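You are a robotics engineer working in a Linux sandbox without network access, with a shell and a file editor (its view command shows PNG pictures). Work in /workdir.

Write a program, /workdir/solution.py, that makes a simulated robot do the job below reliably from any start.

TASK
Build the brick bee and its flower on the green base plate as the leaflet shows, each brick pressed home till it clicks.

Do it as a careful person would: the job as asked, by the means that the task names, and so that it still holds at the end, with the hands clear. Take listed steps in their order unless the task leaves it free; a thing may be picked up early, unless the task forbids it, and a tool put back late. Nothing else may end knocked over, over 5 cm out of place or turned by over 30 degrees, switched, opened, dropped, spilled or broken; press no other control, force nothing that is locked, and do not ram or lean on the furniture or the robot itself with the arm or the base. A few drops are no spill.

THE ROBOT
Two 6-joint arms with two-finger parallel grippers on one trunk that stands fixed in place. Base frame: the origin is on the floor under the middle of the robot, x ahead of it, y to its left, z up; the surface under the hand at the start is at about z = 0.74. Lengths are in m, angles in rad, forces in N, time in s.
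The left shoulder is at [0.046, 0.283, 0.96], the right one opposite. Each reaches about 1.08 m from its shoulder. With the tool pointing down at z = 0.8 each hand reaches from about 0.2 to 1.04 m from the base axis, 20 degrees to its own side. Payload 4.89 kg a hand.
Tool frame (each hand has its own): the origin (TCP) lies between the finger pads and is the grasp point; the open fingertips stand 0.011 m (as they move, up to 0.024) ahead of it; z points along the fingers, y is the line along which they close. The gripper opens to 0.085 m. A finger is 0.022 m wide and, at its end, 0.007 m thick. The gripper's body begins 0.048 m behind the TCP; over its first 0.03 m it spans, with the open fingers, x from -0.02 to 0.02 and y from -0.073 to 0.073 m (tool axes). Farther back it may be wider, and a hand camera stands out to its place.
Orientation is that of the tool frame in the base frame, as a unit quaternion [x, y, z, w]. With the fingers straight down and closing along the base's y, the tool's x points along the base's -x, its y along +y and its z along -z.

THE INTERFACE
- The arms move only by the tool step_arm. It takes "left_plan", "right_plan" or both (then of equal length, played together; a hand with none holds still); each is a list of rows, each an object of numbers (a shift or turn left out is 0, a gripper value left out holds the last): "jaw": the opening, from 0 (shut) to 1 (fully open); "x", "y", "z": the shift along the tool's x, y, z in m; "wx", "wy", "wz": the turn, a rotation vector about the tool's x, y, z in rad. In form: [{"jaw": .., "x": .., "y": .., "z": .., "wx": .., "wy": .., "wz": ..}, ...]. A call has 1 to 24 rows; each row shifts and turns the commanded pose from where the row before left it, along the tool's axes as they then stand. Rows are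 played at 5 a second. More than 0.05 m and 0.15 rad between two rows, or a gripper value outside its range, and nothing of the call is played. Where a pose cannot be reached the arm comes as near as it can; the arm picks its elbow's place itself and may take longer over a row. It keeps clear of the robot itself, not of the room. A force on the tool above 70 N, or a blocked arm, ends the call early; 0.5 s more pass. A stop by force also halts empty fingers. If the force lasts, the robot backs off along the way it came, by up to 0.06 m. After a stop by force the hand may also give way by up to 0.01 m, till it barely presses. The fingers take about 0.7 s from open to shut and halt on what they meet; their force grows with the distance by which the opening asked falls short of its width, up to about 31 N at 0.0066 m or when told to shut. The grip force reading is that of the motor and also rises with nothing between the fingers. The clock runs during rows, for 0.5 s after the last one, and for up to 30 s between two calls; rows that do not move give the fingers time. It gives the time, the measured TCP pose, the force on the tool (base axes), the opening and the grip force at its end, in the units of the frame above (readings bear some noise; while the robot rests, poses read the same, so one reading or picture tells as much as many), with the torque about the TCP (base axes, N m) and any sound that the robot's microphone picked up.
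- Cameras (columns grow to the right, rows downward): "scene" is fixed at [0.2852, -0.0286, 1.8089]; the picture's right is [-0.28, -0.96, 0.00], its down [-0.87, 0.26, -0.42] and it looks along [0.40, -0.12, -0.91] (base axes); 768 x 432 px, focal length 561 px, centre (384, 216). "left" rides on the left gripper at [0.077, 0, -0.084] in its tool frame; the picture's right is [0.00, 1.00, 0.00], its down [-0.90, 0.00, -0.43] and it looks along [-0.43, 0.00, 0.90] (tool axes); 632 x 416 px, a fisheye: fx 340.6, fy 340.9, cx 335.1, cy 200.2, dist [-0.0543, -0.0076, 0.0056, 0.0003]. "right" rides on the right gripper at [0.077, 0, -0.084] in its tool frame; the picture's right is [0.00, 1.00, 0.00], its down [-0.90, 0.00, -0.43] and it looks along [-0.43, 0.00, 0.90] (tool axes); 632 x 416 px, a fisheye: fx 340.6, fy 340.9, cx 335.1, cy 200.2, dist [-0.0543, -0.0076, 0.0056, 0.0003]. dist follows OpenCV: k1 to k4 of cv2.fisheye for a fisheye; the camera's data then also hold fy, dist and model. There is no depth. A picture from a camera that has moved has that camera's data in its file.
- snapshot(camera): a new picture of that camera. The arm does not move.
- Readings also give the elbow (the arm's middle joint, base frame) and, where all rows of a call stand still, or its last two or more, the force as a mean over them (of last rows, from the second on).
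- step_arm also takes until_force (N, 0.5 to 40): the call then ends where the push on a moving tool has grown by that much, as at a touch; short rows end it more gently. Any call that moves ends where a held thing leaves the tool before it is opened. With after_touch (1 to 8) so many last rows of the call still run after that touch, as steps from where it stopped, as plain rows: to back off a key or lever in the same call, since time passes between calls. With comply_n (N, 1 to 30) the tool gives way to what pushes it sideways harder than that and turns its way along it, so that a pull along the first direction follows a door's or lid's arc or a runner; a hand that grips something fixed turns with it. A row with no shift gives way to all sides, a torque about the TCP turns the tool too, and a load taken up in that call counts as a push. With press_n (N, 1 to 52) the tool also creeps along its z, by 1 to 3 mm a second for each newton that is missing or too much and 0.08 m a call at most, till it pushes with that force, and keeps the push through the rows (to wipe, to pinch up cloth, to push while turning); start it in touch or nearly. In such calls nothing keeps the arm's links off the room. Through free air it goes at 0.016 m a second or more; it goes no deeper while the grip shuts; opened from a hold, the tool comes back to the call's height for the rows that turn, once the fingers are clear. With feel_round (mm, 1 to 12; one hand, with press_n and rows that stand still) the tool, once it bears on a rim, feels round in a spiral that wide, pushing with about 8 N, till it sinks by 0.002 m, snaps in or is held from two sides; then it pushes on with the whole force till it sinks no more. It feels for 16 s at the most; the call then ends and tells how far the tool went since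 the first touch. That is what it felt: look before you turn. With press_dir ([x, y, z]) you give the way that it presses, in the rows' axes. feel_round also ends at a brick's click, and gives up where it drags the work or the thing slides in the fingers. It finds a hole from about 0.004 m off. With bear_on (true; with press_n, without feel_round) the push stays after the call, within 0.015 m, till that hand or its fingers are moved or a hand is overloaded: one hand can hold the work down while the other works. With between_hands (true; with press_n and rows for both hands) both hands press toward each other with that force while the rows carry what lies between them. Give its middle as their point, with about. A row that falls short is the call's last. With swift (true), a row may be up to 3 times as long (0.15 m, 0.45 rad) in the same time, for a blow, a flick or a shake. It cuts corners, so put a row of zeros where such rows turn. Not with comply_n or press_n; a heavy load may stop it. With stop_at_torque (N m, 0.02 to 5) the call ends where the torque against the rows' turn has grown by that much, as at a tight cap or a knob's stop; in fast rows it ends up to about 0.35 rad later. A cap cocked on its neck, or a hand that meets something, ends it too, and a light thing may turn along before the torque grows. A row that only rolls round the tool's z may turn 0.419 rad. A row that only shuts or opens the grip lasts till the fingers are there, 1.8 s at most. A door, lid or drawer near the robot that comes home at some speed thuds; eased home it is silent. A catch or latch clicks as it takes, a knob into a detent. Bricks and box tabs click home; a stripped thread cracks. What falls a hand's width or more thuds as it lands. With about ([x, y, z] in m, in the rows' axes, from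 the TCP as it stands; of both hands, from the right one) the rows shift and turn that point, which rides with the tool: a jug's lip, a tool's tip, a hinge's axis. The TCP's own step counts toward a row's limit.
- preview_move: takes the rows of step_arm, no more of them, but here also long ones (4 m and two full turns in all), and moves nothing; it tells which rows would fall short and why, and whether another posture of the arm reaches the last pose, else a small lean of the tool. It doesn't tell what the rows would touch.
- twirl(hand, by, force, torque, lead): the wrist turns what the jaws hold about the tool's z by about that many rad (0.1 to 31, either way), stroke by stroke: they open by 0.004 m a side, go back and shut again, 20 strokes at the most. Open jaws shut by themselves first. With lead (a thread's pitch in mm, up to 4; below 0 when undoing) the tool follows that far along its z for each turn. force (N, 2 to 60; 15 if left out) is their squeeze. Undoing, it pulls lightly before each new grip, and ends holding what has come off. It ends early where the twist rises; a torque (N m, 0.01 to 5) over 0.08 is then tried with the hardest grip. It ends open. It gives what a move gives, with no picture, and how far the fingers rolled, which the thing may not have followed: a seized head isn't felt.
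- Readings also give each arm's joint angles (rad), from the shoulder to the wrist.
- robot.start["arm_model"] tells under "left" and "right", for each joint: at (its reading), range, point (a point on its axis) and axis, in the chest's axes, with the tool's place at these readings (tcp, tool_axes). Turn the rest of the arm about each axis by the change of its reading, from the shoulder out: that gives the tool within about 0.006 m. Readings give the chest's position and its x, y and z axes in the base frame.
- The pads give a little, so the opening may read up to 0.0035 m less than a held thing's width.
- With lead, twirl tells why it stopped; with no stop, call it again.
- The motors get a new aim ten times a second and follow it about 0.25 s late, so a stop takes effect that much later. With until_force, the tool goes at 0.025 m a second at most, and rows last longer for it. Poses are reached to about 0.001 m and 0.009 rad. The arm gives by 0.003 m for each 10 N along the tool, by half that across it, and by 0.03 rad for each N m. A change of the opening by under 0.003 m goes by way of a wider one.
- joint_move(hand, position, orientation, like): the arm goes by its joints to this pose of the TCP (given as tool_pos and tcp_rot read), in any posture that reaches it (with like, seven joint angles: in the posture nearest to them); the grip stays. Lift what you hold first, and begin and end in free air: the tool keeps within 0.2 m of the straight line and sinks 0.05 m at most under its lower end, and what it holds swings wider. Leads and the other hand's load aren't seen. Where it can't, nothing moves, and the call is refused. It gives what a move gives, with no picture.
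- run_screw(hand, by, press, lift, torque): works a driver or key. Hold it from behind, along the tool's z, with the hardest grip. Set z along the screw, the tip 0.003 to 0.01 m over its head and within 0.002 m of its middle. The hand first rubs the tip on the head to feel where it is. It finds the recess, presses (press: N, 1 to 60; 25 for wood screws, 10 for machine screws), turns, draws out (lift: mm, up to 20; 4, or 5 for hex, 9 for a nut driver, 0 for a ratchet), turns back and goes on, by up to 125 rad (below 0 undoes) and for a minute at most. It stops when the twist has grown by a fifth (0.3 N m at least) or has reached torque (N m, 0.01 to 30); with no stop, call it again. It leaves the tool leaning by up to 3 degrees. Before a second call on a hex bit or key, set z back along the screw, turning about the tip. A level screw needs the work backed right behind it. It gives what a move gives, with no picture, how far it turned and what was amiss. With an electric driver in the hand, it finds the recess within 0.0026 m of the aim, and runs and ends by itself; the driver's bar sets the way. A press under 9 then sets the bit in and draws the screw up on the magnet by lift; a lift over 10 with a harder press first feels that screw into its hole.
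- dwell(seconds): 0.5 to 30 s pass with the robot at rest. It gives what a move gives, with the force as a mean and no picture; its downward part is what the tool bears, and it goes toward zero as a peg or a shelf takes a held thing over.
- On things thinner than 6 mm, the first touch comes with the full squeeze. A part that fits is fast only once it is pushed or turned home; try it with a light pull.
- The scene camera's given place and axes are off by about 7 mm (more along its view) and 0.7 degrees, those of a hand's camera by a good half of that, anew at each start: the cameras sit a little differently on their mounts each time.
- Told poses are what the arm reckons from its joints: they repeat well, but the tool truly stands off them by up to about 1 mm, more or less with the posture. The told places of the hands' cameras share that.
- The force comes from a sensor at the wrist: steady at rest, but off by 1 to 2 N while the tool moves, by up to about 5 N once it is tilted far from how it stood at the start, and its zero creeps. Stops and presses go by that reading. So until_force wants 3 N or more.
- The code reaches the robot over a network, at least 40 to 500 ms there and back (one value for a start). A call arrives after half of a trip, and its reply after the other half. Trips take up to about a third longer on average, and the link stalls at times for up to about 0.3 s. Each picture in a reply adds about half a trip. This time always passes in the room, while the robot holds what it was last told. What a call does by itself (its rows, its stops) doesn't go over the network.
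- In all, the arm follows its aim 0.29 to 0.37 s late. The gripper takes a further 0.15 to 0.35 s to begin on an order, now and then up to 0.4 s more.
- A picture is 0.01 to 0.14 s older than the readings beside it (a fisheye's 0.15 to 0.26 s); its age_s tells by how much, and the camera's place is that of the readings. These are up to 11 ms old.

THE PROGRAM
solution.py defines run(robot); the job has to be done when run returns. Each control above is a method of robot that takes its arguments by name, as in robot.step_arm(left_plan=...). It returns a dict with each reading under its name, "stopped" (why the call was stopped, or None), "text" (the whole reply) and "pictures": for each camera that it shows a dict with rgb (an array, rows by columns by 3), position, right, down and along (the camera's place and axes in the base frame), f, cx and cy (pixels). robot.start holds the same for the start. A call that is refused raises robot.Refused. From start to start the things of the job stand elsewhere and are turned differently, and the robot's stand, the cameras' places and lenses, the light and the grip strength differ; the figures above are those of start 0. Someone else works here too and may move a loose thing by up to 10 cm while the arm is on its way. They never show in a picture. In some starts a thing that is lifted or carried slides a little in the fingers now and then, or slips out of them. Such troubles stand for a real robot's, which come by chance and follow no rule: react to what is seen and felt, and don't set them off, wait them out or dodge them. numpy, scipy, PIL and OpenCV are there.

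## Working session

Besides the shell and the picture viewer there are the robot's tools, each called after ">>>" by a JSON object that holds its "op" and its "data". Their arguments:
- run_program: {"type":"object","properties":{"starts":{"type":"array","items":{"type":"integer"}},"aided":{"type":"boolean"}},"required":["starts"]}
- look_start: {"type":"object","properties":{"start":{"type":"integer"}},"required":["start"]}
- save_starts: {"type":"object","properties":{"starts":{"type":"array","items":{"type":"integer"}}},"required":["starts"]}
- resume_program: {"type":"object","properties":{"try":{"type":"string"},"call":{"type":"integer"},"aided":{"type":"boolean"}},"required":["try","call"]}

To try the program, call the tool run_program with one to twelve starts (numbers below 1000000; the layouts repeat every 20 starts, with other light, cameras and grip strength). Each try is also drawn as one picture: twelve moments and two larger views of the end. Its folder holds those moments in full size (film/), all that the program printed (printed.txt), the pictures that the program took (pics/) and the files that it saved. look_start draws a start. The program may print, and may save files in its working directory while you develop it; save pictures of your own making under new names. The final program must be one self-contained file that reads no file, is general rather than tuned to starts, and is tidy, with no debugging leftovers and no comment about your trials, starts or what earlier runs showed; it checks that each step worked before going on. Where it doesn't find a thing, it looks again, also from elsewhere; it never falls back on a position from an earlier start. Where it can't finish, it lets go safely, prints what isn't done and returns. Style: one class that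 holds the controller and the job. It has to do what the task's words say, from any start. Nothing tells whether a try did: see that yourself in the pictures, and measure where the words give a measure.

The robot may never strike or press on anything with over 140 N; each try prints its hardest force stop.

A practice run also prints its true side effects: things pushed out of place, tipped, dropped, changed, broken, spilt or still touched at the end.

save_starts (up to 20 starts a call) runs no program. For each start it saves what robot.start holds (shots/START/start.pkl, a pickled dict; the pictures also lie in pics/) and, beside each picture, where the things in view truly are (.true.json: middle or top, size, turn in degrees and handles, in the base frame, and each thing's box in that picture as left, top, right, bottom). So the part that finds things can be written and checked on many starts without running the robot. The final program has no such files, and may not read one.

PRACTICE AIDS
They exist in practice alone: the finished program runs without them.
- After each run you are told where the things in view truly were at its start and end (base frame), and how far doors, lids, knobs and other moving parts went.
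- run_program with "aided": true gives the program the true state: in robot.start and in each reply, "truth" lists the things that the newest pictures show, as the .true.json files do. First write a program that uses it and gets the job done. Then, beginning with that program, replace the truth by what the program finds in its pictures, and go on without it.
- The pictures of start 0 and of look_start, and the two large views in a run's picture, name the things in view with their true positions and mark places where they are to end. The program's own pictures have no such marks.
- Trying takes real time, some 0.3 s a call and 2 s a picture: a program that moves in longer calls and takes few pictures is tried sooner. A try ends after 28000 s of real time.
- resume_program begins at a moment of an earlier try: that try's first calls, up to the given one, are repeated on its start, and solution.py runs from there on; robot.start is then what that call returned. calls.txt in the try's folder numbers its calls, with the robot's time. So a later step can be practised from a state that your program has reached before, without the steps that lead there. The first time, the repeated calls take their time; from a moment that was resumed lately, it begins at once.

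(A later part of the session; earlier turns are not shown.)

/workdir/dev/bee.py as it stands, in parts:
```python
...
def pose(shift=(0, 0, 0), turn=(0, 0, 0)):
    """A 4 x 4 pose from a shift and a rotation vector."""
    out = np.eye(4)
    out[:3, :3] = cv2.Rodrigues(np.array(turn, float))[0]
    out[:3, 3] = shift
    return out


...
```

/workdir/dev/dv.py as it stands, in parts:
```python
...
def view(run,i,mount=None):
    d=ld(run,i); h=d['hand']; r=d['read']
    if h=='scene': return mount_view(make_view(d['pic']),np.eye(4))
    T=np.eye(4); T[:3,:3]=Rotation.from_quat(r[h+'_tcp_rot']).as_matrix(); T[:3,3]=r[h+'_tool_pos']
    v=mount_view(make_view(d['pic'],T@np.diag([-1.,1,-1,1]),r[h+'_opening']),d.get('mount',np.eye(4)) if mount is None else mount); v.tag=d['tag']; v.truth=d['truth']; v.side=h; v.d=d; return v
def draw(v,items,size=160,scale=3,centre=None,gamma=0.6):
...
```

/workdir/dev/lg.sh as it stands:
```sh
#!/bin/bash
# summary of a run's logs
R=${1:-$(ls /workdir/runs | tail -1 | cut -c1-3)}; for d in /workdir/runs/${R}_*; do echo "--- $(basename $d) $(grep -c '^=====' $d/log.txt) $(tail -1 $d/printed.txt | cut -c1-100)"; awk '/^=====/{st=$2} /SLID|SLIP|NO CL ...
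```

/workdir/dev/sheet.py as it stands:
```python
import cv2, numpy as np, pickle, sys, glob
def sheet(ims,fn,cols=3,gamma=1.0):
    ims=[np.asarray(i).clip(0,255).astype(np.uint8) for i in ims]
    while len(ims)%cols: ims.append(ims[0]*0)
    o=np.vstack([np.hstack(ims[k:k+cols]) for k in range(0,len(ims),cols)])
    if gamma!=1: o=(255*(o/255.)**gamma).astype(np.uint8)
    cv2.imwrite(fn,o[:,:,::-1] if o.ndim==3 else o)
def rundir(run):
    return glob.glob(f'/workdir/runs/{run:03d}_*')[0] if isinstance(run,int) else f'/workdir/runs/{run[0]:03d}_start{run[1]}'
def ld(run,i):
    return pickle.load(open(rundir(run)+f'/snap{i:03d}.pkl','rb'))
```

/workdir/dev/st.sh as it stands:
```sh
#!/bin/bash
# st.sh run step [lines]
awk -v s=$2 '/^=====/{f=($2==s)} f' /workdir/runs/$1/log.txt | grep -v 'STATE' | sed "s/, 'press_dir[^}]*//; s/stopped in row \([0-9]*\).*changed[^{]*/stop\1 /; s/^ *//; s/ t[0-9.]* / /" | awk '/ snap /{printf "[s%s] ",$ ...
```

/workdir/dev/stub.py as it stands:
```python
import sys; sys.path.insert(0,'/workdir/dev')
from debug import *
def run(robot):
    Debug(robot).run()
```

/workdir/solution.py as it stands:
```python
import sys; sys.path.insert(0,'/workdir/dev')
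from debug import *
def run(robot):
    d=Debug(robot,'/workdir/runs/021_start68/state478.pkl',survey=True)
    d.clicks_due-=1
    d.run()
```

```bash
cd /workdir/dev; ./lg.sh; grep -n -A22 "^base q" ../runs/022_start68/log.txt | head -40 | sed "s/, 'press_dir[^}]*//" | cut -c1-150;  ./st.sh 022_start68 17 12,40 | cut -c1-150
```

```text
--- 022_start68 5 The bee and its flower are built.
16: WARN lies in place
16: THUMB -0.2693 1 WARN
19: WARN junk
32:base q 0.5302 <-1.17 1.36 -0.49 | -0.3 0.2 0.2>
33-===== 16 black 2x2 plate
34-STATE 31 cpu 4.713
35-   #32 t879.5 r n6 [0.7328, -0.1106, 0.9012] F [1.1, -0.4, 0.2] o 0.0851   
36-   #33 snap 14
37-   #34 t882.5 r n10 [0.7326, -0.1014, 0.9004] F [1.3, -0.3, -0.1] o 0.0851   
38-   #35 snap 15
39-examine black [35.52 33.62] -> black 2x2 plate 0.6839 239.1 <732.77 -101.93 828.92 | -4.5 15.2 18.0> tilt 16
40-WARN lies in place
41-   #36 t888.9 r n17 [0.7273, -0.1031, 0.8752] F [1.3, 0.0, 0.8] o 0.0032   
42-   #37 t890.5 r n1 [0.7273, -0.1031, 0.8753] F [1.5, -0.1, 0.5] o 0.0   
43-   #38 t891.8 r n3 [0.7272, -0.1031, 0.8711] F [1.3, 0.0, 0.5] o 0.0   
44-   #39 t893.4 r n10 [0.7276, -0.1034, 0.8661] F [1.4, 0.1, 1.3] o 0.0 {'until_force': 3} stopped in row 5 (right hand): the force on the tool chang
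45-FELT 5.131 2
46-   #40 t895.7 r n8 [0.7229, -0.1047, 0.8607] F [-9.8, -4.3, 38.0] o 0.0 {'press_n': 36.5}  {'heard': 'click'}
47-THUMB -0.2693 1 WARN
48-   #41 t898.1 r n8 [0.7261, -0.1042, 0.8608] F [-0.4, 0.4, 3.0] o 0.0 {'press_n': 2.5}  
49-   #42 t901.6 r n14 [0.724, -0.1044, 0.8595] F [-6.0, -1.2, 37.9] o 0.0 {'press_n': 36.5}  {'heard': 'click'}
50-THUMB -1.469 0 
51-   #43 t904.0 r n8 [0.7264, -0.1042, 0.86] F [-0.5, -0.2, 2.8] o 0.0 {'press_n': 2.5}  
52-   #44 t905.5 r n4 [0.7259, -0.1043, 0.8735] F [1.2, -0.1, 0.2] o 0.0   
53-===== 17 yellow 2x2 plate
54-STATE 44 cpu 7.075
--
203:base q 0.6293 <0.18 -0.63 -0.36 | -0.1 0.1 0.1>
204-   #150 t1091.3 l n5 [0.734, -0.1619, 0.9005] F [0.0, -0.2, 0.3] o 0.0035   
205-secure 1x1 round brick left 
206-   #151 t1092.9 l n1 [0.7341, -0.1619, 0.9005] F [-0.1, 0.1, 0.2] o 0.0   
207-   #152 t1094.2 l n3 [0.7339, -0.1619, 0.8973] F [0.5, -0.3, 0.5] o 0.0   
208-   #153 t1096.5 l n10 [0.7341, -0.1616, 0.887] F [0.1, -0.2, 1.0] o 0.0 {'until_force': 3} stopped in row 8 (left hand): the force on the tool cha
209-FELT 0.4307 0
210-   #154 t1098.0 l n4 [0.7339, -0.1616, 0.9017] F [-0.2, -0.3, -0.3] o 0.0   
211-   #155 t1099.4 l n3 [0.7495, -0.1567, 0.9008] F [-0.5, -0.6, -0.1] o 0.0038   
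212-secure 1x1 round brick left 
213-   #156 t1100.5 l n1 [0.7494, -0.1567, 0.9008] F [-0.5, -0.3, 0.0] o 0.0   
214-   #157 t1101.8 l n3 [0.7495, -0.1568, 0.8977] F [0.4, -0.4, 0.4] o 0.0   
215-   #158 t1104.2 l n10 [0.7502, -0.1573, 0.887] F [-0.1, -0.1, 1.4] o 0.0 {'until_force': 3} stopped in row 9 (left hand): the force on the tool ch
216-FELT 0.4307 0
217-   #159 t1105.8 l n4 [0.7498, -0.1572, 0.9015] F [0.1, -0.3, 0.0] o 0.0   
218-secure sloped brick None 
model q 0.6207 <0.06 1.29 0.58 | -0.0 0.0 0.0>
#55 r n8 [0.7379, -0.1357, 0.8588] F [1.3, -0.3, 0.3] o 0.0315 {'until_force': 6}  
#56 r n5 [0.7376, -0.1357, 0.8549] F [1.6, 0.2, 0.7] o 0.0315 {'until_force': 3} stop5 
#57 r n1 [0.7376, -0.1357, 0.8549] F [1.8, 0.2, 0.6] o 0.0347   
#58 r n3 [0.7377, -0.1356, 0.8629] F [1.2, -0.1, 0.1] o 0.0347   
#59 r n1 [0.7378, -0.1356, 0.8629] F [1.6, -0.2, 0.1] o 0.0269   
#60 r n8 [0.7379, -0.1355, 0.8598] F [1.5, -0.1, 0.6] o 0.0269 {'until_force': 3} stop4 
#61 r n1 [0.7379, -0.1355, 0.8601] F [1.1, -0.2, 0.7] o 0.0252   
[s19] held q 0.6958 <0.20 -0.07 0.01 | -0.0 -0.1 0.3> free 0.6917 <1.20 0.00 -1.07 | 0.1 -1.6 0.4> 
model q 0.6484 <0.14 -0.03 -0.42 | -0.0 0.0 0.1>
#63 r n3 [0.7366, -0.1334, 0.8634] F [1.2, 0.3, -0.2] o 0.0252   
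#64 r n3 [0.7379, -0.1332, 0.8632] F [1.3, 0.4, 0.4] o 0.0252   
OFF <0.17 0.54 6.77 | 0.1 0.1 -0.1>
#65 r n6 [0.7382, -0.1332, 0.8602] F [0.9, -0.2, 1.1] o 0.0252 {'until_force': 3} stop4 
#66 r n8 [0.7378, -0.1331, 0.8598] F [1.3, 1.0, 24.9] o 0.0252 {'press_n': 23.4}  
#67 r n14 [0.7374, -0.1338, 0.8591] F [0.8, 0.3, 4.7] o 0.0252 {'press_n': 5.4}  
#68 r n8 [0.7372, -0.1338, 0.8557] F [0.2, -0.7, 24.0] o 0.0252 {'press_n': 23.4}  {'heard': 'click'}
#69 r n8 [0.7373, -0.1338, 0.8558] F [1.2, -0.3, 2.5] o 0.0252 {'press_n': 2.4}  
HOME <0.66 -0.15 -0.62 | 0.3 -0.0 -0.1>
#70 r n1 [0.7371, -0.1338, 0.8552] F [0.3, 0.3, 1.9] o 0.0287   
#71 r n4 [0.7369, -0.1339, 0.8808] F [1.2, 0.1, 0.1] o 0.0283   
```

View /workdir/runs/022_start68/film.png

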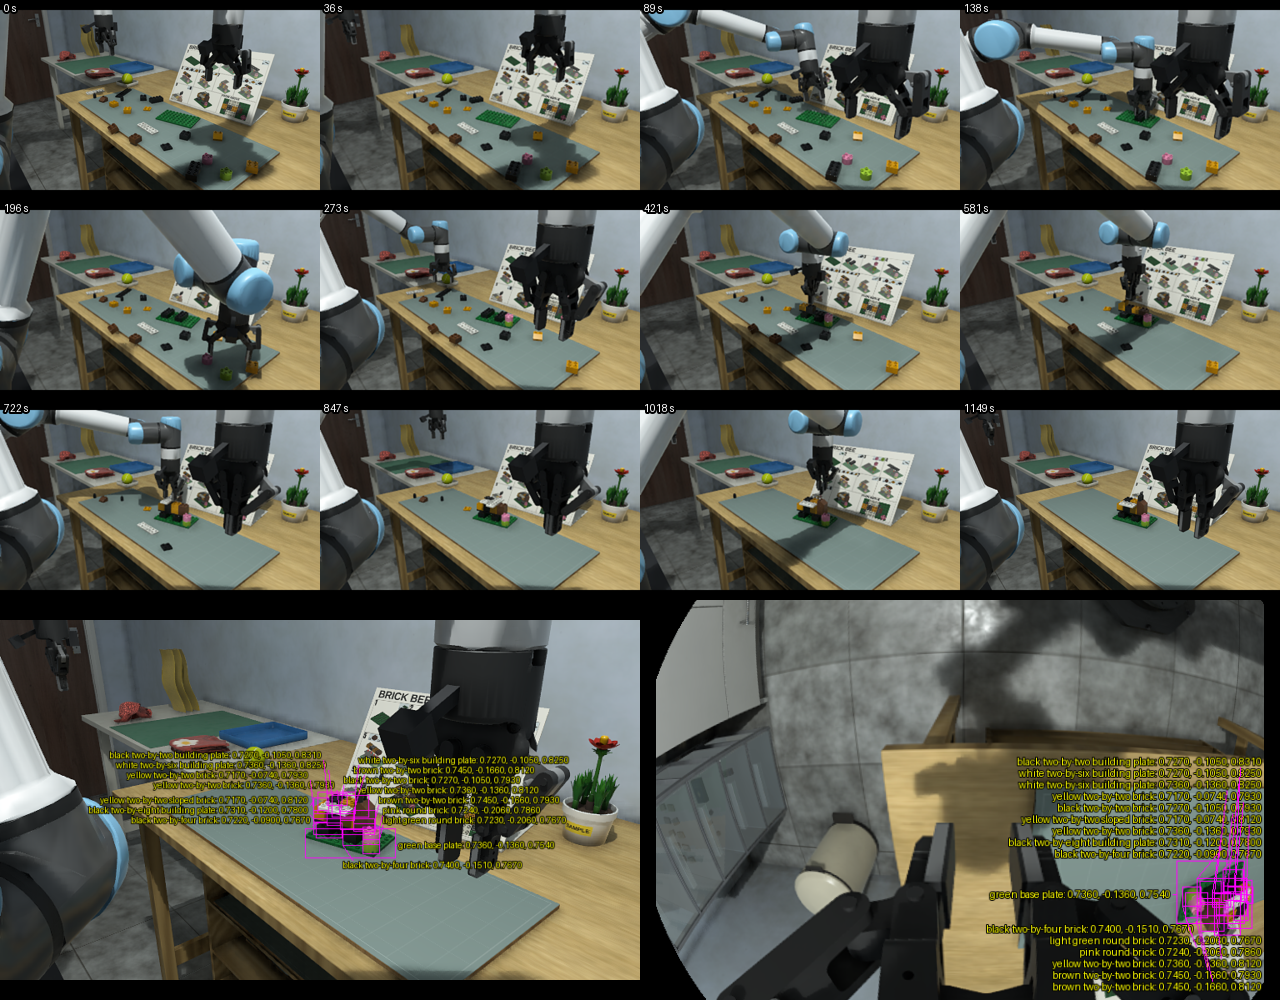

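```bash
cd /workdir/dev; cp stub.py ../solution.py; df -h /workdir | tail -1; du -sh ../runs
```

```text
/dev/vda        252G   11G   71G  13% /
9.0G	../runs
```

>>> {"op": "run_program", "data": {"starts": [100,102,103,104,105,106,109,111,112,113]}}

```text
start 100: the program ran to its end; ended at 2196 s after 970 calls; force stops 0; side effects: none; picture: runs/023_start100/film.png
truly, at the start (base frame, m): green base plate middle [0.8, -0.114, 0.754], turned -103.0 degrees; black two-by-four brick middle [0.679, -0.195, 0.761], turned -12.0 degrees; black two-by-four brick middle [0.689, 0.133, 0.761], turned -24.0 degrees; light green round brick middle [0.886, -0.349, 0.761], turned 43.0 degrees; pink round brick middle [0.598, -0.129, 0.757], turned -54.0 degrees; black two-by-eight building plate middle [0.933, 0.245, 0.754], turned 169.0 degrees; yellow two-by-two brick middle [0.871, -0.246, 0.761], turned 145.0 degrees; black two-by-two brick middle [0.672, -0.422, 0.761], turned 168.0 degrees; yellow two-by-two brick middle [0.642, 0.017, 0.761], turned 15.0 degrees; brown two-by-two brick middle [0.622, -0.053, 0.761], turned 136.0 degrees; yellow two-by-two sloped brick middle [0.865, -0.455, 0.761], turned -96.0 degrees; black two-by-two brick middle [0.894, -0.106, 0.761], turned -7.0 degrees; yellow two-by-two brick middle [0.896, 0.154, 0.761], turned -78.0 degrees; brown two-by-two brick middle [0.782, 0.084, 0.761], turned 64.0 degrees; white two-by-six building plate middle [0.728, -0.331, 0.754], turned -95.0 degrees; white two-by-six building plate middle [0.718, 0.323, 0.752], turned 108.0 degrees
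truly, at the end (base frame, m): green base plate middle [0.79, -0.117, 0.754], turned -105.0 degrees; black two-by-four brick middle [0.786, -0.133, 0.767], turned -15.0 degrees; black two-by-four brick middle [0.803, -0.071, 0.767], turned -15.0 degrees; light green round brick middle [0.743, -0.171, 0.767], turned 76.0 degrees; pink round brick middle [0.743, -0.171, 0.786], turned -14.0 degrees; black two-by-eight building plate middle [0.794, -0.102, 0.78], turned -105.0 degrees; yellow two-by-two brick middle [0.79, -0.117, 0.793], turned -105.0 degrees; black two-by-two brick middle [0.798, -0.086, 0.793], turned -105.0 degrees; yellow two-by-two brick middle [0.807, -0.055, 0.793], turned 75.0 degrees; brown two-by-two brick middle [0.782, -0.148, 0.812], turned 165.0 degrees; yellow two-by-two sloped brick middle [0.807, -0.055, 0.812], turned 76.0 degrees; black two-by-two brick middle [0.798, -0.086, 0.812], turned 75.0 degrees; yellow two-by-two brick middle [0.79, -0.117, 0.812], turned -15.0 degrees; brown two-by-two brick middle [0.782, -0.148, 0.793], turned 165.0 degrees; white two-by-six building plate middle [0.798, -0.086, 0.825], turned 165.0 degrees; white two-by-six building plate middle [0.79, -0.117, 0.825], turned 165.0 degrees
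The bee and its flower are built.

start 102: the program ran to its end; ended at 1126 s after 564 calls; force stops 0; side effects: none; picture: runs/023_start102/film.png
truly, at the start (base frame, m): green base plate middle [0.629, -0.11, 0.754], turned -89.0 degrees; black two-by-four brick middle [0.464, -0.188, 0.761], turned -87.0 degrees; black two-by-four brick middle [0.768, 0.141, 0.761], turned 176.0 degrees; light green round brick middle [0.738, -0.568, 0.752], turned 79.0 degrees; pink round brick middle [0.515, -0.388, 0.761], turned -110.0 degrees; black two-by-eight building plate middle [0.657, 0.265, 0.754], turned -167.0 degrees; yellow two-by-two brick middle [0.505, -0.102, 0.761], turned -134.0 degrees; black two-by-two brick middle [0.681, -0.487, 0.761], turned -139.0 degrees; yellow two-by-two brick middle [0.497, -0.011, 0.761], turned 27.0 degrees; brown two-by-two brick middle [0.623, -0.395, 0.761], turned -84.0 degrees; yellow two-by-two sloped brick middle [0.724, -0.303, 0.761], turned 77.0 degrees; black two-by-two brick middle [0.67, 0.151, 0.761], turned -23.0 degrees; yellow two-by-two brick middle [0.732, -0.212, 0.761], turned 178.0 degrees; brown two-by-two brick middle [0.751, -0.088, 0.761], turned 162.0 degrees; white two-by-six building plate middle [0.536, -0.274, 0.754], turned -63.0 degrees; white two-by-six building plate middle [0.508, 0.123, 0.754], turned -3.0 degrees
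truly, at the end (base frame, m): green base plate middle [0.62, -0.098, 0.754], turned -88.0 degrees; black two-by-four brick middle [0.62, -0.114, 0.767], turned 1.0 degrees; black two-by-four brick middle [0.619, -0.05, 0.767], turned -179.0 degrees; light green round brick middle [0.59, -0.163, 0.767], turned 1.0 degrees; pink round brick middle [0.59, -0.163, 0.786], turned -179.0 degrees; black two-by-eight building plate middle [0.619, -0.082, 0.78], turned 91.0 degrees; yellow two-by-two brick middle [0.62, -0.098, 0.793], turned 92.0 degrees; yellow two-by-two brick middle [0.618, -0.034, 0.793], turned -89.0 degrees; brown two-by-two brick middle [0.621, -0.13, 0.793], turned -178.0 degrees; yellow two-by-two sloped brick middle [0.618, -0.034, 0.812], turned 92.0 degrees; black two-by-two brick middle [0.619, -0.066, 0.793], turned -88.0 degrees; yellow two-by-two brick middle [0.62, -0.098, 0.812], turned 92.0 degrees; brown two-by-two brick middle [0.621, -0.13, 0.812], turned 92.0 degrees; white two-by-six building plate middle [0.62, -0.098, 0.825], turned 2.0 degrees; white two-by-six building plate middle [0.619, -0.066, 0.825], turned 1.0 degrees; black two-by-two building plate middle [0.619, -0.066, 0.831], turned 92.0 degrees
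The bee and its flower are built.

start 103: the program ran to its end; ended at 1042 s after 577 calls; force stops 0; side effects: none; picture: runs/023_start103/film.png
truly, at the start (base frame, m): green base plate middle [0.747, -0.08, 0.754], turned 173.0 degrees; black two-by-four brick middle [0.551, -0.088, 0.761], turned 154.0 degrees; black two-by-four brick middle [0.595, 0.391, 0.757], turned 70.0 degrees; light green round brick middle [0.641, -0.316, 0.761], turned -118.0 degrees; pink round brick middle [0.799, -0.177, 0.761], turned 145.0 degrees; black two-by-eight building plate middle [0.753, 0.278, 0.754], turned 97.0 degrees; yellow two-by-two brick middle [0.551, -0.414, 0.761], turned 15.0 degrees; black two-by-two brick middle [0.786, -0.246, 0.761], turned -53.0 degrees; yellow two-by-two brick middle [0.688, 0.284, 0.761], turned 131.0 degrees; brown two-by-two brick middle [0.487, -0.251, 0.757], turned -43.0 degrees; yellow two-by-two sloped brick middle [0.576, -0.168, 0.761], turned -13.0 degrees; black two-by-two brick middle [0.678, 0.08, 0.761], turned -5.0 degrees; yellow two-by-two brick middle [0.769, 0.042, 0.761], turned 108.0 degrees; brown two-by-two brick middle [0.732, 0.105, 0.761], turned -96.0 degrees; white two-by-six building plate middle [0.75, -0.441, 0.754], turned -149.0 degrees; white two-by-six building plate middle [0.644, 0.16, 0.754], turned -178.0 degrees
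truly, at the end (base frame, m): green base plate middle [0.728, -0.084, 0.754], turned 171.0 degrees; black two-by-four brick middle [0.681, -0.076, 0.767], turned -99.0 degrees; black two-by-four brick middle [0.744, -0.086, 0.767], turned 81.0 degrees; light green round brick middle [0.787, -0.125, 0.767], turned -99.0 degrees; pink round brick middle [0.787, -0.125, 0.786], turned 81.0 degrees; black two-by-eight building plate middle [0.713, -0.081, 0.78], turned 171.0 degrees; yellow two-by-two brick middle [0.665, -0.074, 0.793], turned -9.0 degrees; black two-by-two brick middle [0.697, -0.079, 0.812], turned -99.0 degrees; brown two-by-two brick middle [0.76, -0.089, 0.812], turned -9.0 degrees; yellow two-by-two sloped brick middle [0.665, -0.074, 0.812], turned 171.0 degrees; black two-by-two brick middle [0.697, -0.079, 0.793], turned -9.0 degrees; yellow two-by-two brick middle [0.728, -0.084, 0.793], turned 81.0 degrees; brown two-by-two brick middle [0.76, -0.089, 0.793], turned -99.0 degrees; white two-by-six building plate middle [0.728, -0.084, 0.825], turned -99.0 degrees; white two-by-six building plate middle [0.697, -0.079, 0.825], turned -99.0 degrees; black two-by-two building plate middle [0.697, -0.079, 0.831], turned -99.0 degrees
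The bee and its flower are built.

start 104: the program ran to its end; ended at 1340 s after 652 calls; force stops 1, the hardest at 70 N; side effects: none; picture: runs/023_start104/film.png
truly, at the start (base frame, m): green base plate middle [0.833, -0.016, 0.754], turned -153.0 degrees; black two-by-four brick middle [0.704, -0.331, 0.761], turned 107.0 degrees; black two-by-four brick middle [0.875, 0.358, 0.761], turned 117.0 degrees; light green round brick middle [0.632, -0.098, 0.761], turned 125.0 degrees; pink round brick middle [0.736, -0.489, 0.752], turned -105.0 degrees; black two-by-eight building plate middle [0.866, 0.147, 0.754], turned 37.0 degrees; yellow two-by-two brick middle [0.866, -0.318, 0.761], turned 179.0 degrees; black two-by-two brick middle [0.687, -0.168, 0.761], turned 170.0 degrees; yellow two-by-two brick middle [0.586, -0.018, 0.752], turned 169.0 degrees; brown two-by-two brick middle [0.691, -0.087, 0.761], turned 22.0 degrees; yellow two-by-two sloped brick middle [0.656, -0.406, 0.761], turned 169.0 degrees; black two-by-two brick middle [0.64, 0.157, 0.761], turned -8.0 degrees; yellow two-by-two brick middle [0.641, -0.02, 0.761], turned 102.0 degrees; brown two-by-two brick middle [0.591, 0.175, 0.752], turned 0.0 degrees; white two-by-six building plate middle [0.843, -0.247, 0.754], turned -3.0 degrees; white two-by-six building plate middle [0.697, 0.454, 0.745], turned 146.0 degrees
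truly, at the end (base frame, m): green base plate middle [0.798, 0.005, 0.754], turned -154.0 degrees; black two-by-four brick middle [0.784, -0.003, 0.767], turned 116.0 degrees; black two-by-four brick middle [0.841, 0.026, 0.767], turned 116.0 degrees; light green round brick middle [0.727, 0.005, 0.767], turned 117.0 degrees; pink round brick middle [0.727, 0.005, 0.786], turned -63.0 degrees; black two-by-eight building plate middle [0.813, 0.012, 0.78], turned 26.0 degrees; yellow two-by-two brick middle [0.798, 0.005, 0.793], turned -154.0 degrees; yellow two-by-two brick middle [0.798, 0.005, 0.812], turned -154.0 degrees; brown two-by-two brick middle [0.77, -0.009, 0.812], turned 27.0 degrees; yellow two-by-two sloped brick middle [0.856, 0.033, 0.812], turned 26.0 degrees; black two-by-two brick middle [0.827, 0.019, 0.793], turned 26.0 degrees; brown two-by-two brick middle [0.77, -0.01, 0.793], turned 26.0 degrees; white two-by-six building plate middle [0.798, 0.005, 0.825], turned -64.0 degrees; white two-by-six building plate middle [0.827, 0.019, 0.825], turned 116.0 degrees; black two-by-two building plate middle [0.827, 0.019, 0.831], turned 26.0 degrees; yellow two-by-two building plate middle [0.798, 0.005, 0.831], turned -153.0 degrees
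The bee and its flower are built.

start 105: the program ran to its end; ended at 1290 s after 671 calls; force stops 0; side effects: none; picture: runs/023_start105/film.png
truly, at the start (base frame, m): green base plate middle [0.595, -0.067, 0.754], turned -51.0 degrees; black two-by-four brick middle [0.747, -0.056, 0.761], turned -16.0 degrees; black two-by-four brick middle [0.625, 0.12, 0.761], turned 174.0 degrees; light green round brick middle [0.726, -0.542, 0.752], turned 73.0 degrees; pink round brick middle [0.53, -0.24, 0.761], turned -101.0 degrees; black two-by-eight building plate middle [0.693, 0.261, 0.754], turned -120.0 degrees; yellow two-by-two brick middle [0.751, -0.368, 0.761], turned -15.0 degrees; black two-by-two brick middle [0.691, -0.256, 0.761], turned 1.0 degrees; yellow two-by-two brick middle [0.552, 0.226, 0.761], turned -169.0 degrees; brown two-by-two brick middle [0.782, 0.019, 0.761], turned 109.0 degrees; yellow two-by-two sloped brick middle [0.665, -0.327, 0.761], turned 135.0 degrees; black two-by-two brick middle [0.81, 0.219, 0.761], turned 84.0 degrees; yellow two-by-two brick middle [0.489, 0.253, 0.752], turned -10.0 degrees; brown two-by-two brick middle [0.541, 0.152, 0.761], turned -16.0 degrees; white two-by-six building plate middle [0.794, -0.277, 0.754], turned 27.0 degrees; white two-by-six building plate middle [0.731, 0.101, 0.754], turned -158.0 degrees
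truly, at the end (base frame, m): green base plate middle [0.586, -0.065, 0.754], turned -51.0 degrees; black two-by-four brick middle [0.576, -0.052, 0.767], turned -141.0 degrees; black two-by-four brick middle [0.616, -0.102, 0.767], turned -141.0 degrees; light green round brick middle [0.571, 0.005, 0.767], turned 39.0 degrees; pink round brick middle [0.571, 0.005, 0.786], turned -141.0 degrees; black two-by-eight building plate middle [0.596, -0.077, 0.78], turned 129.0 degrees; yellow two-by-two brick middle [0.586, -0.065, 0.793], turned -51.0 degrees; black two-by-two brick middle [0.606, -0.09, 0.793], turned -51.0 degrees; yellow two-by-two brick middle [0.626, -0.115, 0.793], turned 128.0 degrees; brown two-by-two brick middle [0.566, -0.04, 0.812], turned 39.0 degrees; yellow two-by-two sloped brick middle [0.626, -0.115, 0.812], turned -52.0 degrees; black two-by-two brick middle [0.606, -0.09, 0.812], turned 39.0 degrees; brown two-by-two brick middle [0.566, -0.04, 0.793], turned -51.0 degrees; white two-by-six building plate middle [0.586, -0.065, 0.825], turned 39.0 degrees; white two-by-six building plate middle [0.606, -0.09, 0.825], turned -141.0 degrees; black two-by-two building plate middle [0.606, -0.09, 0.831], turned 128.0 degrees
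The bee and its flower are built.

start 106: the program ran to its end; ended at 1193 s after 641 calls; force stops 0; side effects: none; picture: runs/023_start106/film.png
truly, at the start (base frame, m): green base plate middle [0.682, 0.029, 0.754], turned -89.0 degrees; black two-by-four brick middle [0.506, -0.353, 0.76], turned -46.0 degrees; black two-by-four brick middle [0.587, 0.149, 0.761], turned 77.0 degrees; light green round brick middle [0.501, -0.25, 0.756], turned -173.0 degrees; pink round brick middle [0.767, -0.187, 0.761], turned 66.0 degrees; black two-by-eight building plate middle [0.782, 0.303, 0.754], turned -173.0 degrees; yellow two-by-two brick middle [0.729, -0.352, 0.761], turned 121.0 degrees; black two-by-two brick middle [0.774, -0.275, 0.761], turned -170.0 degrees; yellow two-by-two brick middle [0.676, 0.426, 0.761], turned -27.0 degrees; brown two-by-two brick middle [0.617, -0.336, 0.761], turned 5.0 degrees; yellow two-by-two sloped brick middle [0.549, -0.055, 0.761], turned 18.0 degrees; black two-by-two brick middle [0.762, 0.446, 0.761], turned -174.0 degrees; yellow two-by-two brick middle [0.805, -0.017, 0.761], turned 24.0 degrees; brown two-by-two brick middle [0.75, 0.196, 0.761], turned -179.0 degrees; white two-by-six building plate middle [0.707, -0.161, 0.754], turned 98.0 degrees; white two-by-six building plate middle [0.68, 0.318, 0.754], turned 82.0 degrees
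truly, at the end (base frame, m): green base plate middle [0.67, 0.025, 0.754], turned -88.0 degrees; black two-by-four brick middle [0.672, -0.023, 0.767], turned 2.0 degrees; black two-by-four brick middle [0.67, 0.041, 0.767], turned 2.0 degrees; light green round brick middle [0.7, 0.09, 0.767], turned 92.0 degrees; pink round brick middle [0.7, 0.09, 0.786], turned 2.0 degrees; black two-by-eight building plate middle [0.671, 0.009, 0.78], turned 92.0 degrees; yellow two-by-two brick middle [0.672, -0.039, 0.793], turned 2.0 degrees; black two-by-two brick middle [0.671, -0.007, 0.812], turned 92.0 degrees; brown two-by-two brick middle [0.669, 0.057, 0.812], turned 2.0 degrees; yellow two-by-two sloped brick middle [0.672, -0.039, 0.812], turned -88.0 degrees; black two-by-two brick middle [0.671, -0.007, 0.793], turned 2.0 degrees; yellow two-by-two brick middle [0.67, 0.025, 0.793], turned -88.0 degrees; brown two-by-two brick middle [0.669, 0.057, 0.793], turned 92.0 degrees; white two-by-six building plate middle [0.671, -0.007, 0.825], turned -178.0 degrees; white two-by-six building plate middle [0.67, 0.025, 0.825], turned 2.0 degrees; black two-by-two building plate middle [0.671, -0.007, 0.831], turned 2.0 degrees
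The bee and its flower are built.

start 109: the program ran to its end; ended at 1732 s after 1003 calls; force stops 0; side effects: none; picture: runs/023_start109/film.png
truly, at the start (base frame, m): green base plate middle [0.651, -0.095, 0.754], turned 34.0 degrees; black two-by-four brick middle [0.638, -0.469, 0.761], turned 68.0 degrees; black two-by-four brick middle [0.506, 0.315, 0.761], turned 81.0 degrees; light green round brick middle [0.454, -0.03, 0.761], turned -78.0 degrees; pink round brick middle [0.374, -0.211, 0.752], turned -116.0 degrees; black two-by-eight building plate middle [0.704, 0.073, 0.754], turned 82.0 degrees; yellow two-by-two brick middle [0.458, -0.093, 0.761], turned -106.0 degrees; black two-by-two brick middle [0.513, -0.284, 0.761], turned -106.0 degrees; yellow two-by-two brick middle [0.387, -0.044, 0.752], turned 153.0 degrees; brown two-by-two brick middle [0.41, -0.276, 0.761], turned -8.0 degrees; yellow two-by-two sloped brick middle [0.417, -0.145, 0.761], turned -2.0 degrees; black two-by-two brick middle [0.392, 0.145, 0.757], turned 129.0 degrees; yellow two-by-two brick middle [0.595, 0.058, 0.761], turned 27.0 degrees; brown two-by-two brick middle [0.469, -0.146, 0.761], turned 77.0 degrees; white two-by-six building plate middle [0.66, -0.265, 0.754], turned -106.0 degrees; white two-by-six building plate middle [0.454, 0.414, 0.745], turned -23.0 degrees
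truly, at the end (base frame, m): green base plate middle [0.633, -0.103, 0.754], turned 35.0 degrees; black two-by-four brick middle [0.594, -0.13, 0.767], turned -55.0 degrees; black two-by-four brick middle [0.646, -0.094, 0.767], turned -55.0 degrees; light green round brick middle [0.704, -0.092, 0.767], turned -55.0 degrees; pink round brick middle [0.704, -0.092, 0.786], turned -55.0 degrees; black two-by-eight building plate middle [0.62, -0.112, 0.78], turned 35.0 degrees; yellow two-by-two brick middle [0.633, -0.103, 0.812], turned -55.0 degrees; black two-by-two brick middle [0.607, -0.121, 0.793], turned -55.0 degrees; yellow two-by-two brick middle [0.581, -0.139, 0.793], turned -145.0 degrees; brown two-by-two brick middle [0.66, -0.085, 0.812], turned 35.0 degrees; yellow two-by-two sloped brick middle [0.581, -0.139, 0.812], turned -145.0 degrees; black two-by-two brick middle [0.607, -0.121, 0.812], turned 125.0 degrees; yellow two-by-two brick middle [0.633, -0.103, 0.793], turned 35.0 degrees; brown two-by-two brick middle [0.66, -0.085, 0.793], turned 125.0 degrees; white two-by-six building plate middle [0.633, -0.103, 0.825], turned -55.0 degrees; white two-by-six building plate middle [0.607, -0.121, 0.825], turned -55.0 degrees
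The bee and its flower are built.

start 111: the program ran to its end; ended at 4507 s after 2050 calls; force stops 0; side effects: none; picture: runs/023_start111/film.png
truly, at the start (base frame, m): green base plate middle [0.758, -0.049, 0.754], turned -51.0 degrees; black two-by-four brick middle [0.747, -0.276, 0.761], turned 73.0 degrees; black two-by-four brick middle [0.614, -0.013, 0.761], turned 136.0 degrees; light green round brick middle [0.611, -0.316, 0.761], turned -104.0 degrees; pink round brick middle [0.775, -0.372, 0.761], turned 27.0 degrees; black two-by-eight building plate middle [0.794, 0.299, 0.754], turned 107.0 degrees; yellow two-by-two brick middle [0.54, -0.266, 0.756], turned -109.0 degrees; black two-by-two brick middle [0.729, -0.445, 0.761], turned 139.0 degrees; yellow two-by-two brick middle [0.54, 0.028, 0.756], turned -50.0 degrees; brown two-by-two brick middle [0.543, -0.405, 0.757], turned 38.0 degrees; yellow two-by-two sloped brick middle [0.661, -0.488, 0.759], turned 53.0 degrees; black two-by-two brick middle [0.543, 0.244, 0.757], turned 108.0 degrees; yellow two-by-two brick middle [0.617, -0.123, 0.761], turned 139.0 degrees; brown two-by-two brick middle [0.617, 0.357, 0.761], turned -32.0 degrees; white two-by-six building plate middle [0.828, -0.206, 0.754], turned -81.0 degrees; white two-by-six building plate middle [0.665, 0.105, 0.754], turned -81.0 degrees
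truly, at the end (base frame, m): green base plate middle [0.738, -0.04, 0.754], turned -51.0 degrees; black two-by-four brick middle [0.768, -0.078, 0.767], turned 39.0 degrees; black two-by-four brick middle [0.728, -0.028, 0.767], turned -141.0 degrees; light green round brick middle [0.723, 0.029, 0.767], turned -141.0 degrees; pink round brick middle [0.723, 0.029, 0.786], turned -51.0 degrees; black two-by-eight building plate middle [0.748, -0.053, 0.78], turned 129.0 degrees; yellow two-by-two brick middle [0.738, -0.04, 0.793], turned -141.0 degrees; black two-by-two brick middle [0.758, -0.065, 0.793], turned 129.0 degrees; yellow two-by-two brick middle [0.738, -0.04, 0.812], turned -141.0 degrees; brown two-by-two brick middle [0.718, -0.015, 0.793], turned -51.0 degrees; yellow two-by-two sloped brick middle [0.778, -0.09, 0.812], turned -52.0 degrees; black two-by-two brick middle [0.758, -0.065, 0.812], turned 39.0 degrees; yellow two-by-two brick middle [0.778, -0.09, 0.793], turned 129.0 degrees; brown two-by-two brick middle [0.718, -0.015, 0.812], turned -51.0 degrees; white two-by-six building plate middle [0.758, -0.065, 0.831], turned 39.0 degrees; white two-by-six building plate middle [0.758, -0.065, 0.825], turned 39.0 degrees
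Stopped: the white 2x6 plate does not go on
Not done: a white 2x6 plate is not on the model.
Not done: a black 2x2 plate is not on the model.
Not done: a yellow 2x2 plate is not on the model.
Not done: a brown sloped brick is not on the model.
Not done: a black 1x1 round brick is not on the model.
Not done: a black 1x1 round brick is not on the model.

start 112: the program ran to its end; ended at 1142 s after 608 calls; force stops 0; side effects: none; picture: runs/023_start112/film.png
truly, at the start (base frame, m): green base plate middle [0.74, -0.052, 0.754], turned -89.0 degrees; black two-by-four brick middle [0.561, -0.277, 0.759], turned -7.0 degrees; black two-by-four brick middle [0.757, 0.219, 0.761], turned 174.0 degrees; light green round brick middle [0.605, -0.417, 0.761], turned -73.0 degrees; pink round brick middle [0.749, -0.262, 0.761], turned -72.0 degrees; black two-by-eight building plate middle [0.648, 0.17, 0.754], turned 69.0 degrees; yellow two-by-two brick middle [0.558, -0.126, 0.757], turned -92.0 degrees; black two-by-two brick middle [0.705, -0.436, 0.761], turned 173.0 degrees; yellow two-by-two brick middle [0.836, 0.104, 0.761], turned 72.0 degrees; brown two-by-two brick middle [0.847, -0.003, 0.761], turned 124.0 degrees; yellow two-by-two sloped brick middle [0.853, -0.228, 0.761], turned -25.0 degrees; black two-by-two brick middle [0.626, 0.003, 0.761], turned -32.0 degrees; yellow two-by-two brick middle [0.642, -0.075, 0.761], turned -128.0 degrees; brown two-by-two brick middle [0.738, 0.063, 0.761], turned 107.0 degrees; white two-by-six building plate middle [0.826, -0.369, 0.754], turned -138.0 degrees; white two-by-six building plate middle [0.621, 0.397, 0.751], turned 76.0 degrees
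truly, at the end (base frame, m): green base plate middle [0.731, -0.044, 0.754], turned -90.0 degrees; black two-by-four brick middle [0.731, 0.004, 0.767], turned 0.0 degrees; black two-by-four brick middle [0.731, -0.06, 0.767], turned 180.0 degrees; light green round brick middle [0.699, -0.108, 0.767], turned 180.0 degrees; pink round brick middle [0.699, -0.108, 0.786], turned 180.0 degrees; black two-by-eight building plate middle [0.731, -0.028, 0.78], turned -90.0 degrees; yellow two-by-two brick middle [0.731, -0.044, 0.793], turned 180.0 degrees; black two-by-two brick middle [0.731, -0.012, 0.793], turned 90.0 degrees; yellow two-by-two brick middle [0.731, 0.02, 0.793], turned 0.0 degrees; brown two-by-two brick middle [0.731, -0.076, 0.812], turned 0.0 degrees; yellow two-by-two sloped brick middle [0.731, 0.02, 0.812], turned 90.0 degrees; yellow two-by-two brick middle [0.731, -0.044, 0.812], turned 90.0 degrees; brown two-by-two brick middle [0.731, -0.076, 0.793], turned 90.0 degrees; white two-by-six building plate middle [0.731, -0.012, 0.825], turned 180.0 degrees; white two-by-six building plate middle [0.731, -0.044, 0.825], turned 0.0 degrees; black two-by-two building plate middle [0.731, -0.012, 0.831], turned -180.0 degrees
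The bee and its flower are built.

start 113: the program ran to its end; ended at 1780 s after 947 calls; force stops 0; side effects: none; picture: runs/023_start113/film.png
truly, at the start (base frame, m): green base plate middle [0.785, 0.118, 0.754], turned -95.0 degrees; black two-by-four brick middle [0.694, -0.169, 0.761], turned 13.0 degrees; black two-by-four brick middle [0.879, 0.381, 0.761], turned 59.0 degrees; light green round brick middle [0.734, -0.034, 0.761], turned -174.0 degrees; pink round brick middle [0.678, -0.233, 0.761], turned -55.0 degrees; black two-by-eight building plate middle [0.663, 0.529, 0.745], turned -35.0 degrees; yellow two-by-two brick middle [0.91, -0.119, 0.761], turned -64.0 degrees; black two-by-two brick middle [0.827, -0.103, 0.761], turned 83.0 degrees; yellow two-by-two brick middle [0.651, 0.015, 0.761], turned -138.0 degrees; brown two-by-two brick middle [0.877, -0.04, 0.761], turned -161.0 degrees; yellow two-by-two sloped brick middle [0.844, -0.181, 0.761], turned 80.0 degrees; black two-by-two brick middle [0.873, 0.204, 0.761], turned -114.0 degrees; yellow two-by-two brick middle [0.919, 0.128, 0.761], turned -90.0 degrees; brown two-by-two brick middle [0.66, -0.065, 0.761], turned 75.0 degrees; white two-by-six building plate middle [0.671, -0.344, 0.754], turned -144.0 degrees; white two-by-six building plate middle [0.678, 0.389, 0.754], turned -13.0 degrees
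truly, at the end (base frame, m): green base plate middle [0.773, 0.107, 0.754], turned -97.0 degrees; black two-by-four brick middle [0.768, 0.06, 0.767], turned -7.0 degrees; black two-by-four brick middle [0.775, 0.123, 0.767], turned -7.0 degrees; light green round brick middle [0.813, 0.167, 0.767], turned -97.0 degrees; pink round brick middle [0.813, 0.167, 0.786], turned -7.0 degrees; black two-by-eight building plate middle [0.771, 0.092, 0.78], turned 83.0 degrees; black two-by-two brick middle [0.769, 0.076, 0.793], turned 173.0 degrees; yellow two-by-two brick middle [0.766, 0.044, 0.793], turned -97.0 degrees; brown two-by-two brick middle [0.777, 0.139, 0.812], turned -97.0 degrees; yellow two-by-two sloped brick middle [0.766, 0.044, 0.812], turned -97.0 degrees; black two-by-two brick middle [0.769, 0.076, 0.812], turned -7.0 degrees; yellow two-by-two brick middle [0.773, 0.107, 0.793], turned -7.0 degrees; brown two-by-two brick middle [0.777, 0.139, 0.793], turned 173.0 degrees; white two-by-six building plate middle [0.773, 0.107, 0.825], turned 173.0 degrees; white two-by-six building plate middle [0.769, 0.076, 0.825], turned -7.0 degrees; black two-by-two building plate middle [0.769, 0.076, 0.831], turned -97.0 degrees
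The bee and its flower are built.
```

```bash
cd /workdir/dev; ./lg.sh 023 | cut -c1-130 | awk '{k=$1" "$2" "$3; if(k==p){n++}else{if(n)print "   (+"n" more)"; n=0; print}; p=k}' | awk '/^---/{c=0} {c++} c<=26'
```

```text
--- 023_start100 20 The bee and its flower are built.
2: WARN junk
7: TROUBLE
   (+1 more)
16: WARN junk
16: WARN not gripped False 0.0392 0.0317 <4.18 0.47 -26.06 | 0.5 -114.1 0.3>
16: TROUBLE
   (+3 more)
16: WARN junk
   (+3 more)
19: WARN not sunk
20: WARN junk
20: WARN not found 0.5
20: WARN junk
--- 023_start102 20 The bee and its flower are built.
1: held q 0.5887 <-0.00 -0.20 0.16 | 0.1 -0.1 -0.3> free 0.6241 <0.10 0.60 0.26 | 2.6 -0.4 -0.0> SLID
--- 023_start103 20 The bee and its flower are built.
2: held q 0.4342 <-1.73 0.31 -0.49 | -0.0 0.1 -0.0> free 0.4993 <-0.27 -0.00 -2.27 | -0.9 -0.2 -0.2> SLID
20: WARN not sunk
--- 023_start104 20 The bee and its flower are built.
1: DRAW [-21.21 21.21 0.00]
5: WARN junk
5: WARN not found 0.5
20: WARN not sunk
--- 023_start105 20 The bee and its flower are built.
1: SLIPPED <584.60 -54.70 815.10 | -0.3 -0.2 39.2>
1: TROUBLE
1: WARN sticks
1: TROUBLE
--- 023_start106 20 The bee and its flower are built.
13: SLIPPED <617.70 -335.80 815.30 | -0.3 -0.2 5.0>
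13: TROUBLE
16: WARN junk
--- 023_start109 20 The bee and its flower are built.
1: WARN junk
4: WARN not found 0.5
   (+2 more)
4: WARN junk
   (+1 more)
10: held q 0.2898 <-3.12 -0.16 -0.16 | 0.0 -0.1 -0.6> free 0.6546 <0.76 0.09 -8.41 | -0.0 1.4 0.1> SLID
15: SLIPPED <649.80 -159.10 873.80 | -0.1 0.0 -9.1>
15: TROUBLE
   (+1 more)
15: held q 0.4722 <2.75 0.28 -0.37 | 0.0 -0.1 -0.0> free 0.5787 <2.63 0.25 -0.67 | -0.0 -1.4 0.0> SLID
16: WARN not gripped False 0.0289 0.0254 <-4.30 -2.71 -65.52 | 1.2 -5.4 -13.2>
16: TROUBLE
16: WARN not gripped False 0.0293 0.0254 <-2.28 2.97 -65.43 | -2.9 -2.4 6.2>
16: TROUBLE
16: WARN not gripped False 0.0293 0.0254 <-4.23 -3.22 -66.42 | 1.7 -5.9 -13.5>
16: TROUBLE
16: WARN not gripped False 0.0293 0.0254 <-3.89 3.44 -65.23 | -3.3 -4.0 23.2>
16: TROUBLE
20: TROUBLE
--- 023_start111 15 Not done: a black 1x1 round brick is not on the model.
14: WARN studs missed
14: TROUBLE
14: WARN junk
14: TROUBLE
   (+2 more)
14: WARN not sunk
   (+1 more)
15: WARN not found 0.5
   (+2 more)
15: WARN junk
15: WARN no grasp
15: TROUBLE
15: WARN not found 0.5
   (+2 more)
15: WARN junk
   (+1 more)
15: TROUBLE
15: WARN not found 0.5
   (+2 more)
15: WARN junk
   (+1 more)
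15: TROUBLE
15: WARN not found 0.5
   (+2 more)
15: WARN junk
--- 023_start112 20 The bee and its flower are built.
8: WARN junk
8: held q 0.3185 <-2.70 -0.00 -0.23 | 0.0 -0.1 -0.8> free 0.6287 <-0.86 -0.22 -3.67 | -0.0 -0.3 -0.2> SLID
12: WARN not found 0.5
16: WARN junk
--- 023_start113 20 The bee and its flower are built.
7: TROUBLE
7: SLIPPED <777.90 54.80 843.60 | -0.2 0.1 73.7>
7: TROUBLE
8: WARN sticks
8: TROUBLE
8: WARN not gripped True 0.0251 0.0317 <0.43 0.22 -39.58 | 0.3 -0.2 0.1>
8: TROUBLE
   (+1 more)
8: WARN sticks
8: TROUBLE
   (+1 more)
13: held q 0.5703 <-2.23 0.30 -0.33 | -0.0 -0.1 -0.3> free 0.657 <-0.62 0.04 -3.11 | -0.5 0.3 -0.5> SLID
17: TROUBLE
17: WARN junk
18: THUMB 2.097 1 WARN
18: THUMB 2.197 1 WARN
```

```bash
cd /workdir/dev; cat > ev.sh <<'E'
#!/bin/bash
# ev.sh run step lines : like st.sh without the survey moves
./st.sh $1 $2 1,9999 | grep -v ', 1\.0[0-9]*\] F' | sed 's/ free .*[0-9]> */ /; s/{.until_force.: \([0-9]\)}/uf\1/; s/{.press_n.: \([0-9.]*\)}/p\1/' | cut -c1-140 | sed -n "${3:-1,60}p"
E
chmod +x ev.sh; ./ev.sh 023_start111 14 1,50; grep -h "^load" ../runs/023*/log.txt | tr '\n' ' '
```

```text
===== 14 white 2x6 plate
#371 l n10 [0.6707, 0.102, 0.8197] F [0.6, 1.2, -0.2] o 0.0852   
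[s107] #373 l n10 [0.67, 0.1096, 0.8199] F [0.8, 0.7, -0.3] o 0.0852   
[s108] examine white [95.95 33.91] -> white 2x6 plate 0.7187 666.9 <664.84 105.83 750.00 | 0.0 -0.3 99.5> tilt 0
#375 l n16 [0.6648, 0.1055, 0.8001] F [0.7, 0.5, -0.2] o 0.0392   
[s109] pick left True [0, 0, 0] tilt 0 0 q 0.7209 moved <-0.18 0.14 -0.08 | 0.1 -0.1 0.0>
#377 l n9 [0.6647, 0.1054, 0.7763] F [0.5, 0.5, -0.1] o 0.0392 uf6  
#378 l n3 [0.6646, 0.1054, 0.7744] F [0.4, 0.3, -0.1] o 0.0392   
#379 l n1 [0.6646, 0.1054, 0.7744] F [0.7, 1.0, -0.1] o 0.0316   
#380 l n4 [0.6647, 0.1055, 0.8089] F [0.6, 0.4, -0.8] o 0.0316   
[s110] held q 0.6735 <-0.29 -0.14 -0.11 | 0.1 0.1 -0.0> 
#382 l n19 [0.7699, -0.071, 0.875] F [0.5, 0.9, -0.1] o 0.0316   
[s111] held q 0.6402 <-0.67 -0.55 0.21 | 0.1 -0.0 0.0> 
model q 0.6033 <1.73 1.56 0.07 | 0.0 0.0 0.3>
#384 l n9 [0.7671, -0.0721, 0.852] F [0.9, 0.5, 0.1] o 0.0316 uf6  
#385 l n5 [0.7671, -0.072, 0.8479] F [0.5, 0.5, -1.3] o 0.0316 uf3 stop5 
#386 l n1 [0.7671, -0.0718, 0.8484] F [0.2, 1.0, -0.2] o 0.0356   
#387 l n3 [0.7671, -0.072, 0.8567] F [1.0, 0.2, -0.8] o 0.0356   
#388 l n1 [0.7671, -0.072, 0.8567] F [0.6, 0.5, -0.5] o 0.0276   
#389 l n8 [0.7668, -0.0715, 0.8546] F [-0.3, 0.9, 0.2] o 0.0276 uf3 stop4 
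#390 l n1 [0.767, -0.0719, 0.8568] F [1.3, 0.3, 0.7] o 0.0  stopped in row 1 (left hand): the held thing left the tool; the commanded pose i
WARN studs missed
#391 l n1 [0.767, -0.0719, 0.8568] F [0.9, 0.6, 0.0] o 0.0288   
#392 l n4 [0.7671, -0.0722, 0.8822] F [1.2, 0.2, -0.5] o 0.0288   
TROUBLE
#393 l n2 [0.7672, -0.0722, 0.9399] F [1.0, 1.1, -0.5] o 0.0288   
[s124] #422 r n17 [0.7533, -0.0478, 0.8921] F [0.0, 0.0, -0.3] o 0.0852   
[s125] base q 0.4672 <9.82 0.03 0.08 | 0.2 0.2 -0.2>
#424 r n6 [0.7743, -0.0748, 0.8947] F [0.5, 0.4, -0.3] o 0.0852   
[s126] #426 r n10 [0.7746, -0.067, 0.8948] F [0.5, -0.5, 0.1] o 0.0852   
[s127] examine white [95.95 33.91] -> yellow 2x6 plate 0.1194 -17.29 <766.93 -59.38 813.96 | -1.3 -0.3 111.3> tilt 1
WARN junk
#428 r n8 [0.8321, -0.1908, 0.8201] F [0.1, 0.0, -0.2] o 0.0852   
[s128] #430 r n10 [0.832, -0.1991, 0.8189] F [0.5, 0.3, 0.2] o 0.0852   
[s129] examine white [70.17 30.28] -> white 2x6 plate 0.7922 753.5 <828.79 -205.64 750.24 | 0.3 -0.6 98.9> tilt 1
#432 r n9 [0.8281, -0.206, 0.8006] F [0.6, -0.1, 0.0] o 0.0392   
[s130] pick right True [0, 0, 0] tilt 0 0 q 0.8084 moved <0.06 0.19 -0.25 | 0.1 -0.1 -0.2>
#434 r n9 [0.8279, -0.2061, 0.7764] F [0.2, -0.1, 0.0] o 0.0392 uf6  
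#435 r n3 [0.8279, -0.2058, 0.7744] F [0.3, 0.5, -0.1] o 0.0392   
#436 r n1 [0.8279, -0.2058, 0.7744] F [-0.2, 0.4, 0.1] o 0.0316   
#437 r n4 [0.828, -0.2059, 0.8094] F [0.0, -0.5, -0.7] o 0.0316   
[s131] held q 0.7927 <-0.33 -0.26 -0.27 | -0.0 0.1 0.2> 
#439 r n19 [0.7613, -0.0631, 0.8728] F [0.2, -0.2, -0.2] o 0.0316   
[s132] held q 0.7018 <0.08 0.94 0.12 | 0.0 0.1 -0.0> 
model q 0.6391 <0.00 0.14 0.70 | 0.0 0.0 0.1>
#441 r n8 [0.7611, -0.0634, 0.8571] F [0.2, 0.0, 0.1] o 0.0316 uf6 stop8 
set down 0 <669.69 -161.35 774.36 | 0.0 0.0 0.0>
#442 r n12 [0.6696, -0.1613, 0.7946] F [0.6, 0.1, -0.6] o 0.0316   
#443 r n15 [0.6704, -0.1612, 0.7744] F [0.6, -0.1, 0.5] o 0.0316 uf3 stop14 
#444 r n1 [0.6704, -0.1611, 0.7745] F [0.3, -0.2, 0.1] o 0.0516   
load 0.4 load 0.6 load 1 load 1.9 
```

```bash
cd /workdir/dev; cat > regr.py <<'E'
import re,glob,sys
for f in sorted(glob.glob('/workdir/runs/%s*/log.txt'%sys.argv[1])):
    C=[];out=[]
    for l in open(f):
        if l.startswith('====='): st=l.split()[1]
        m=re.match(r'\s+#(\d+) t\S+ (\w) n(\d+) \[(.*?)\] F \[(.*?)\] o (\S+) (.*)',l)
        if m: C.append((st,int(m[3]),eval(m[4]),eval(m[5]),float(m[6]),m[7]))
    for i in range(len(C)-5):
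        c=C[i:i+6]
        if "'until_force': 3" in c[0][5] and c[1][1]==1 and c[3][1]==1 and "'until_force': 3" in c[4][5] and c[5][1]==1:
            out.append('%s:%.1f/%+.1f%s'%(c[0][0],(c[4][2][2]-c[0][2][2])*1e3,(c[5][2][2]-c[4][2][2])*1e3,'' if abs(c[5][4]-0.0254)<0.001 else '!!%.1f'%(c[5][4]*1e3)))
    print(f.split('/')[-2],' '.join(out))
E
python3 regr.py 021; python3 regr.py 023; python3 - <<'E'
from dv import *
ims=[]
for i in (111,125,126,127):
    v=view((23,111),i); d=v.d
    ims.append(draw(v,[(d['built'],d['base'] if i!=111 else d['base']@pose((0.00173,0.00156,0)),())],size=300,scale=2.2))
sheet(ims,'/tmp/a.png',cols=2)
E
```

```text
Traceback (most recent call last):
  File "/workdir/dev/regr.py", line 7, in <module>
    if m: C.append((st,int(m[3]),eval(m[4]),eval(m[5]),float(m[6]),m[7]))
                    ^^
NameError: name 'st' is not defined. Did you mean: 'set'?
Traceback (most recent call last):
  File "/workdir/dev/regr.py", line 7, in <module>
    if m: C.append((st,int(m[3]),eval(m[4]),eval(m[5]),float(m[6]),m[7]))
                    ^^
NameError: name 'st' is not defined. Did you mean: 'set'?
```

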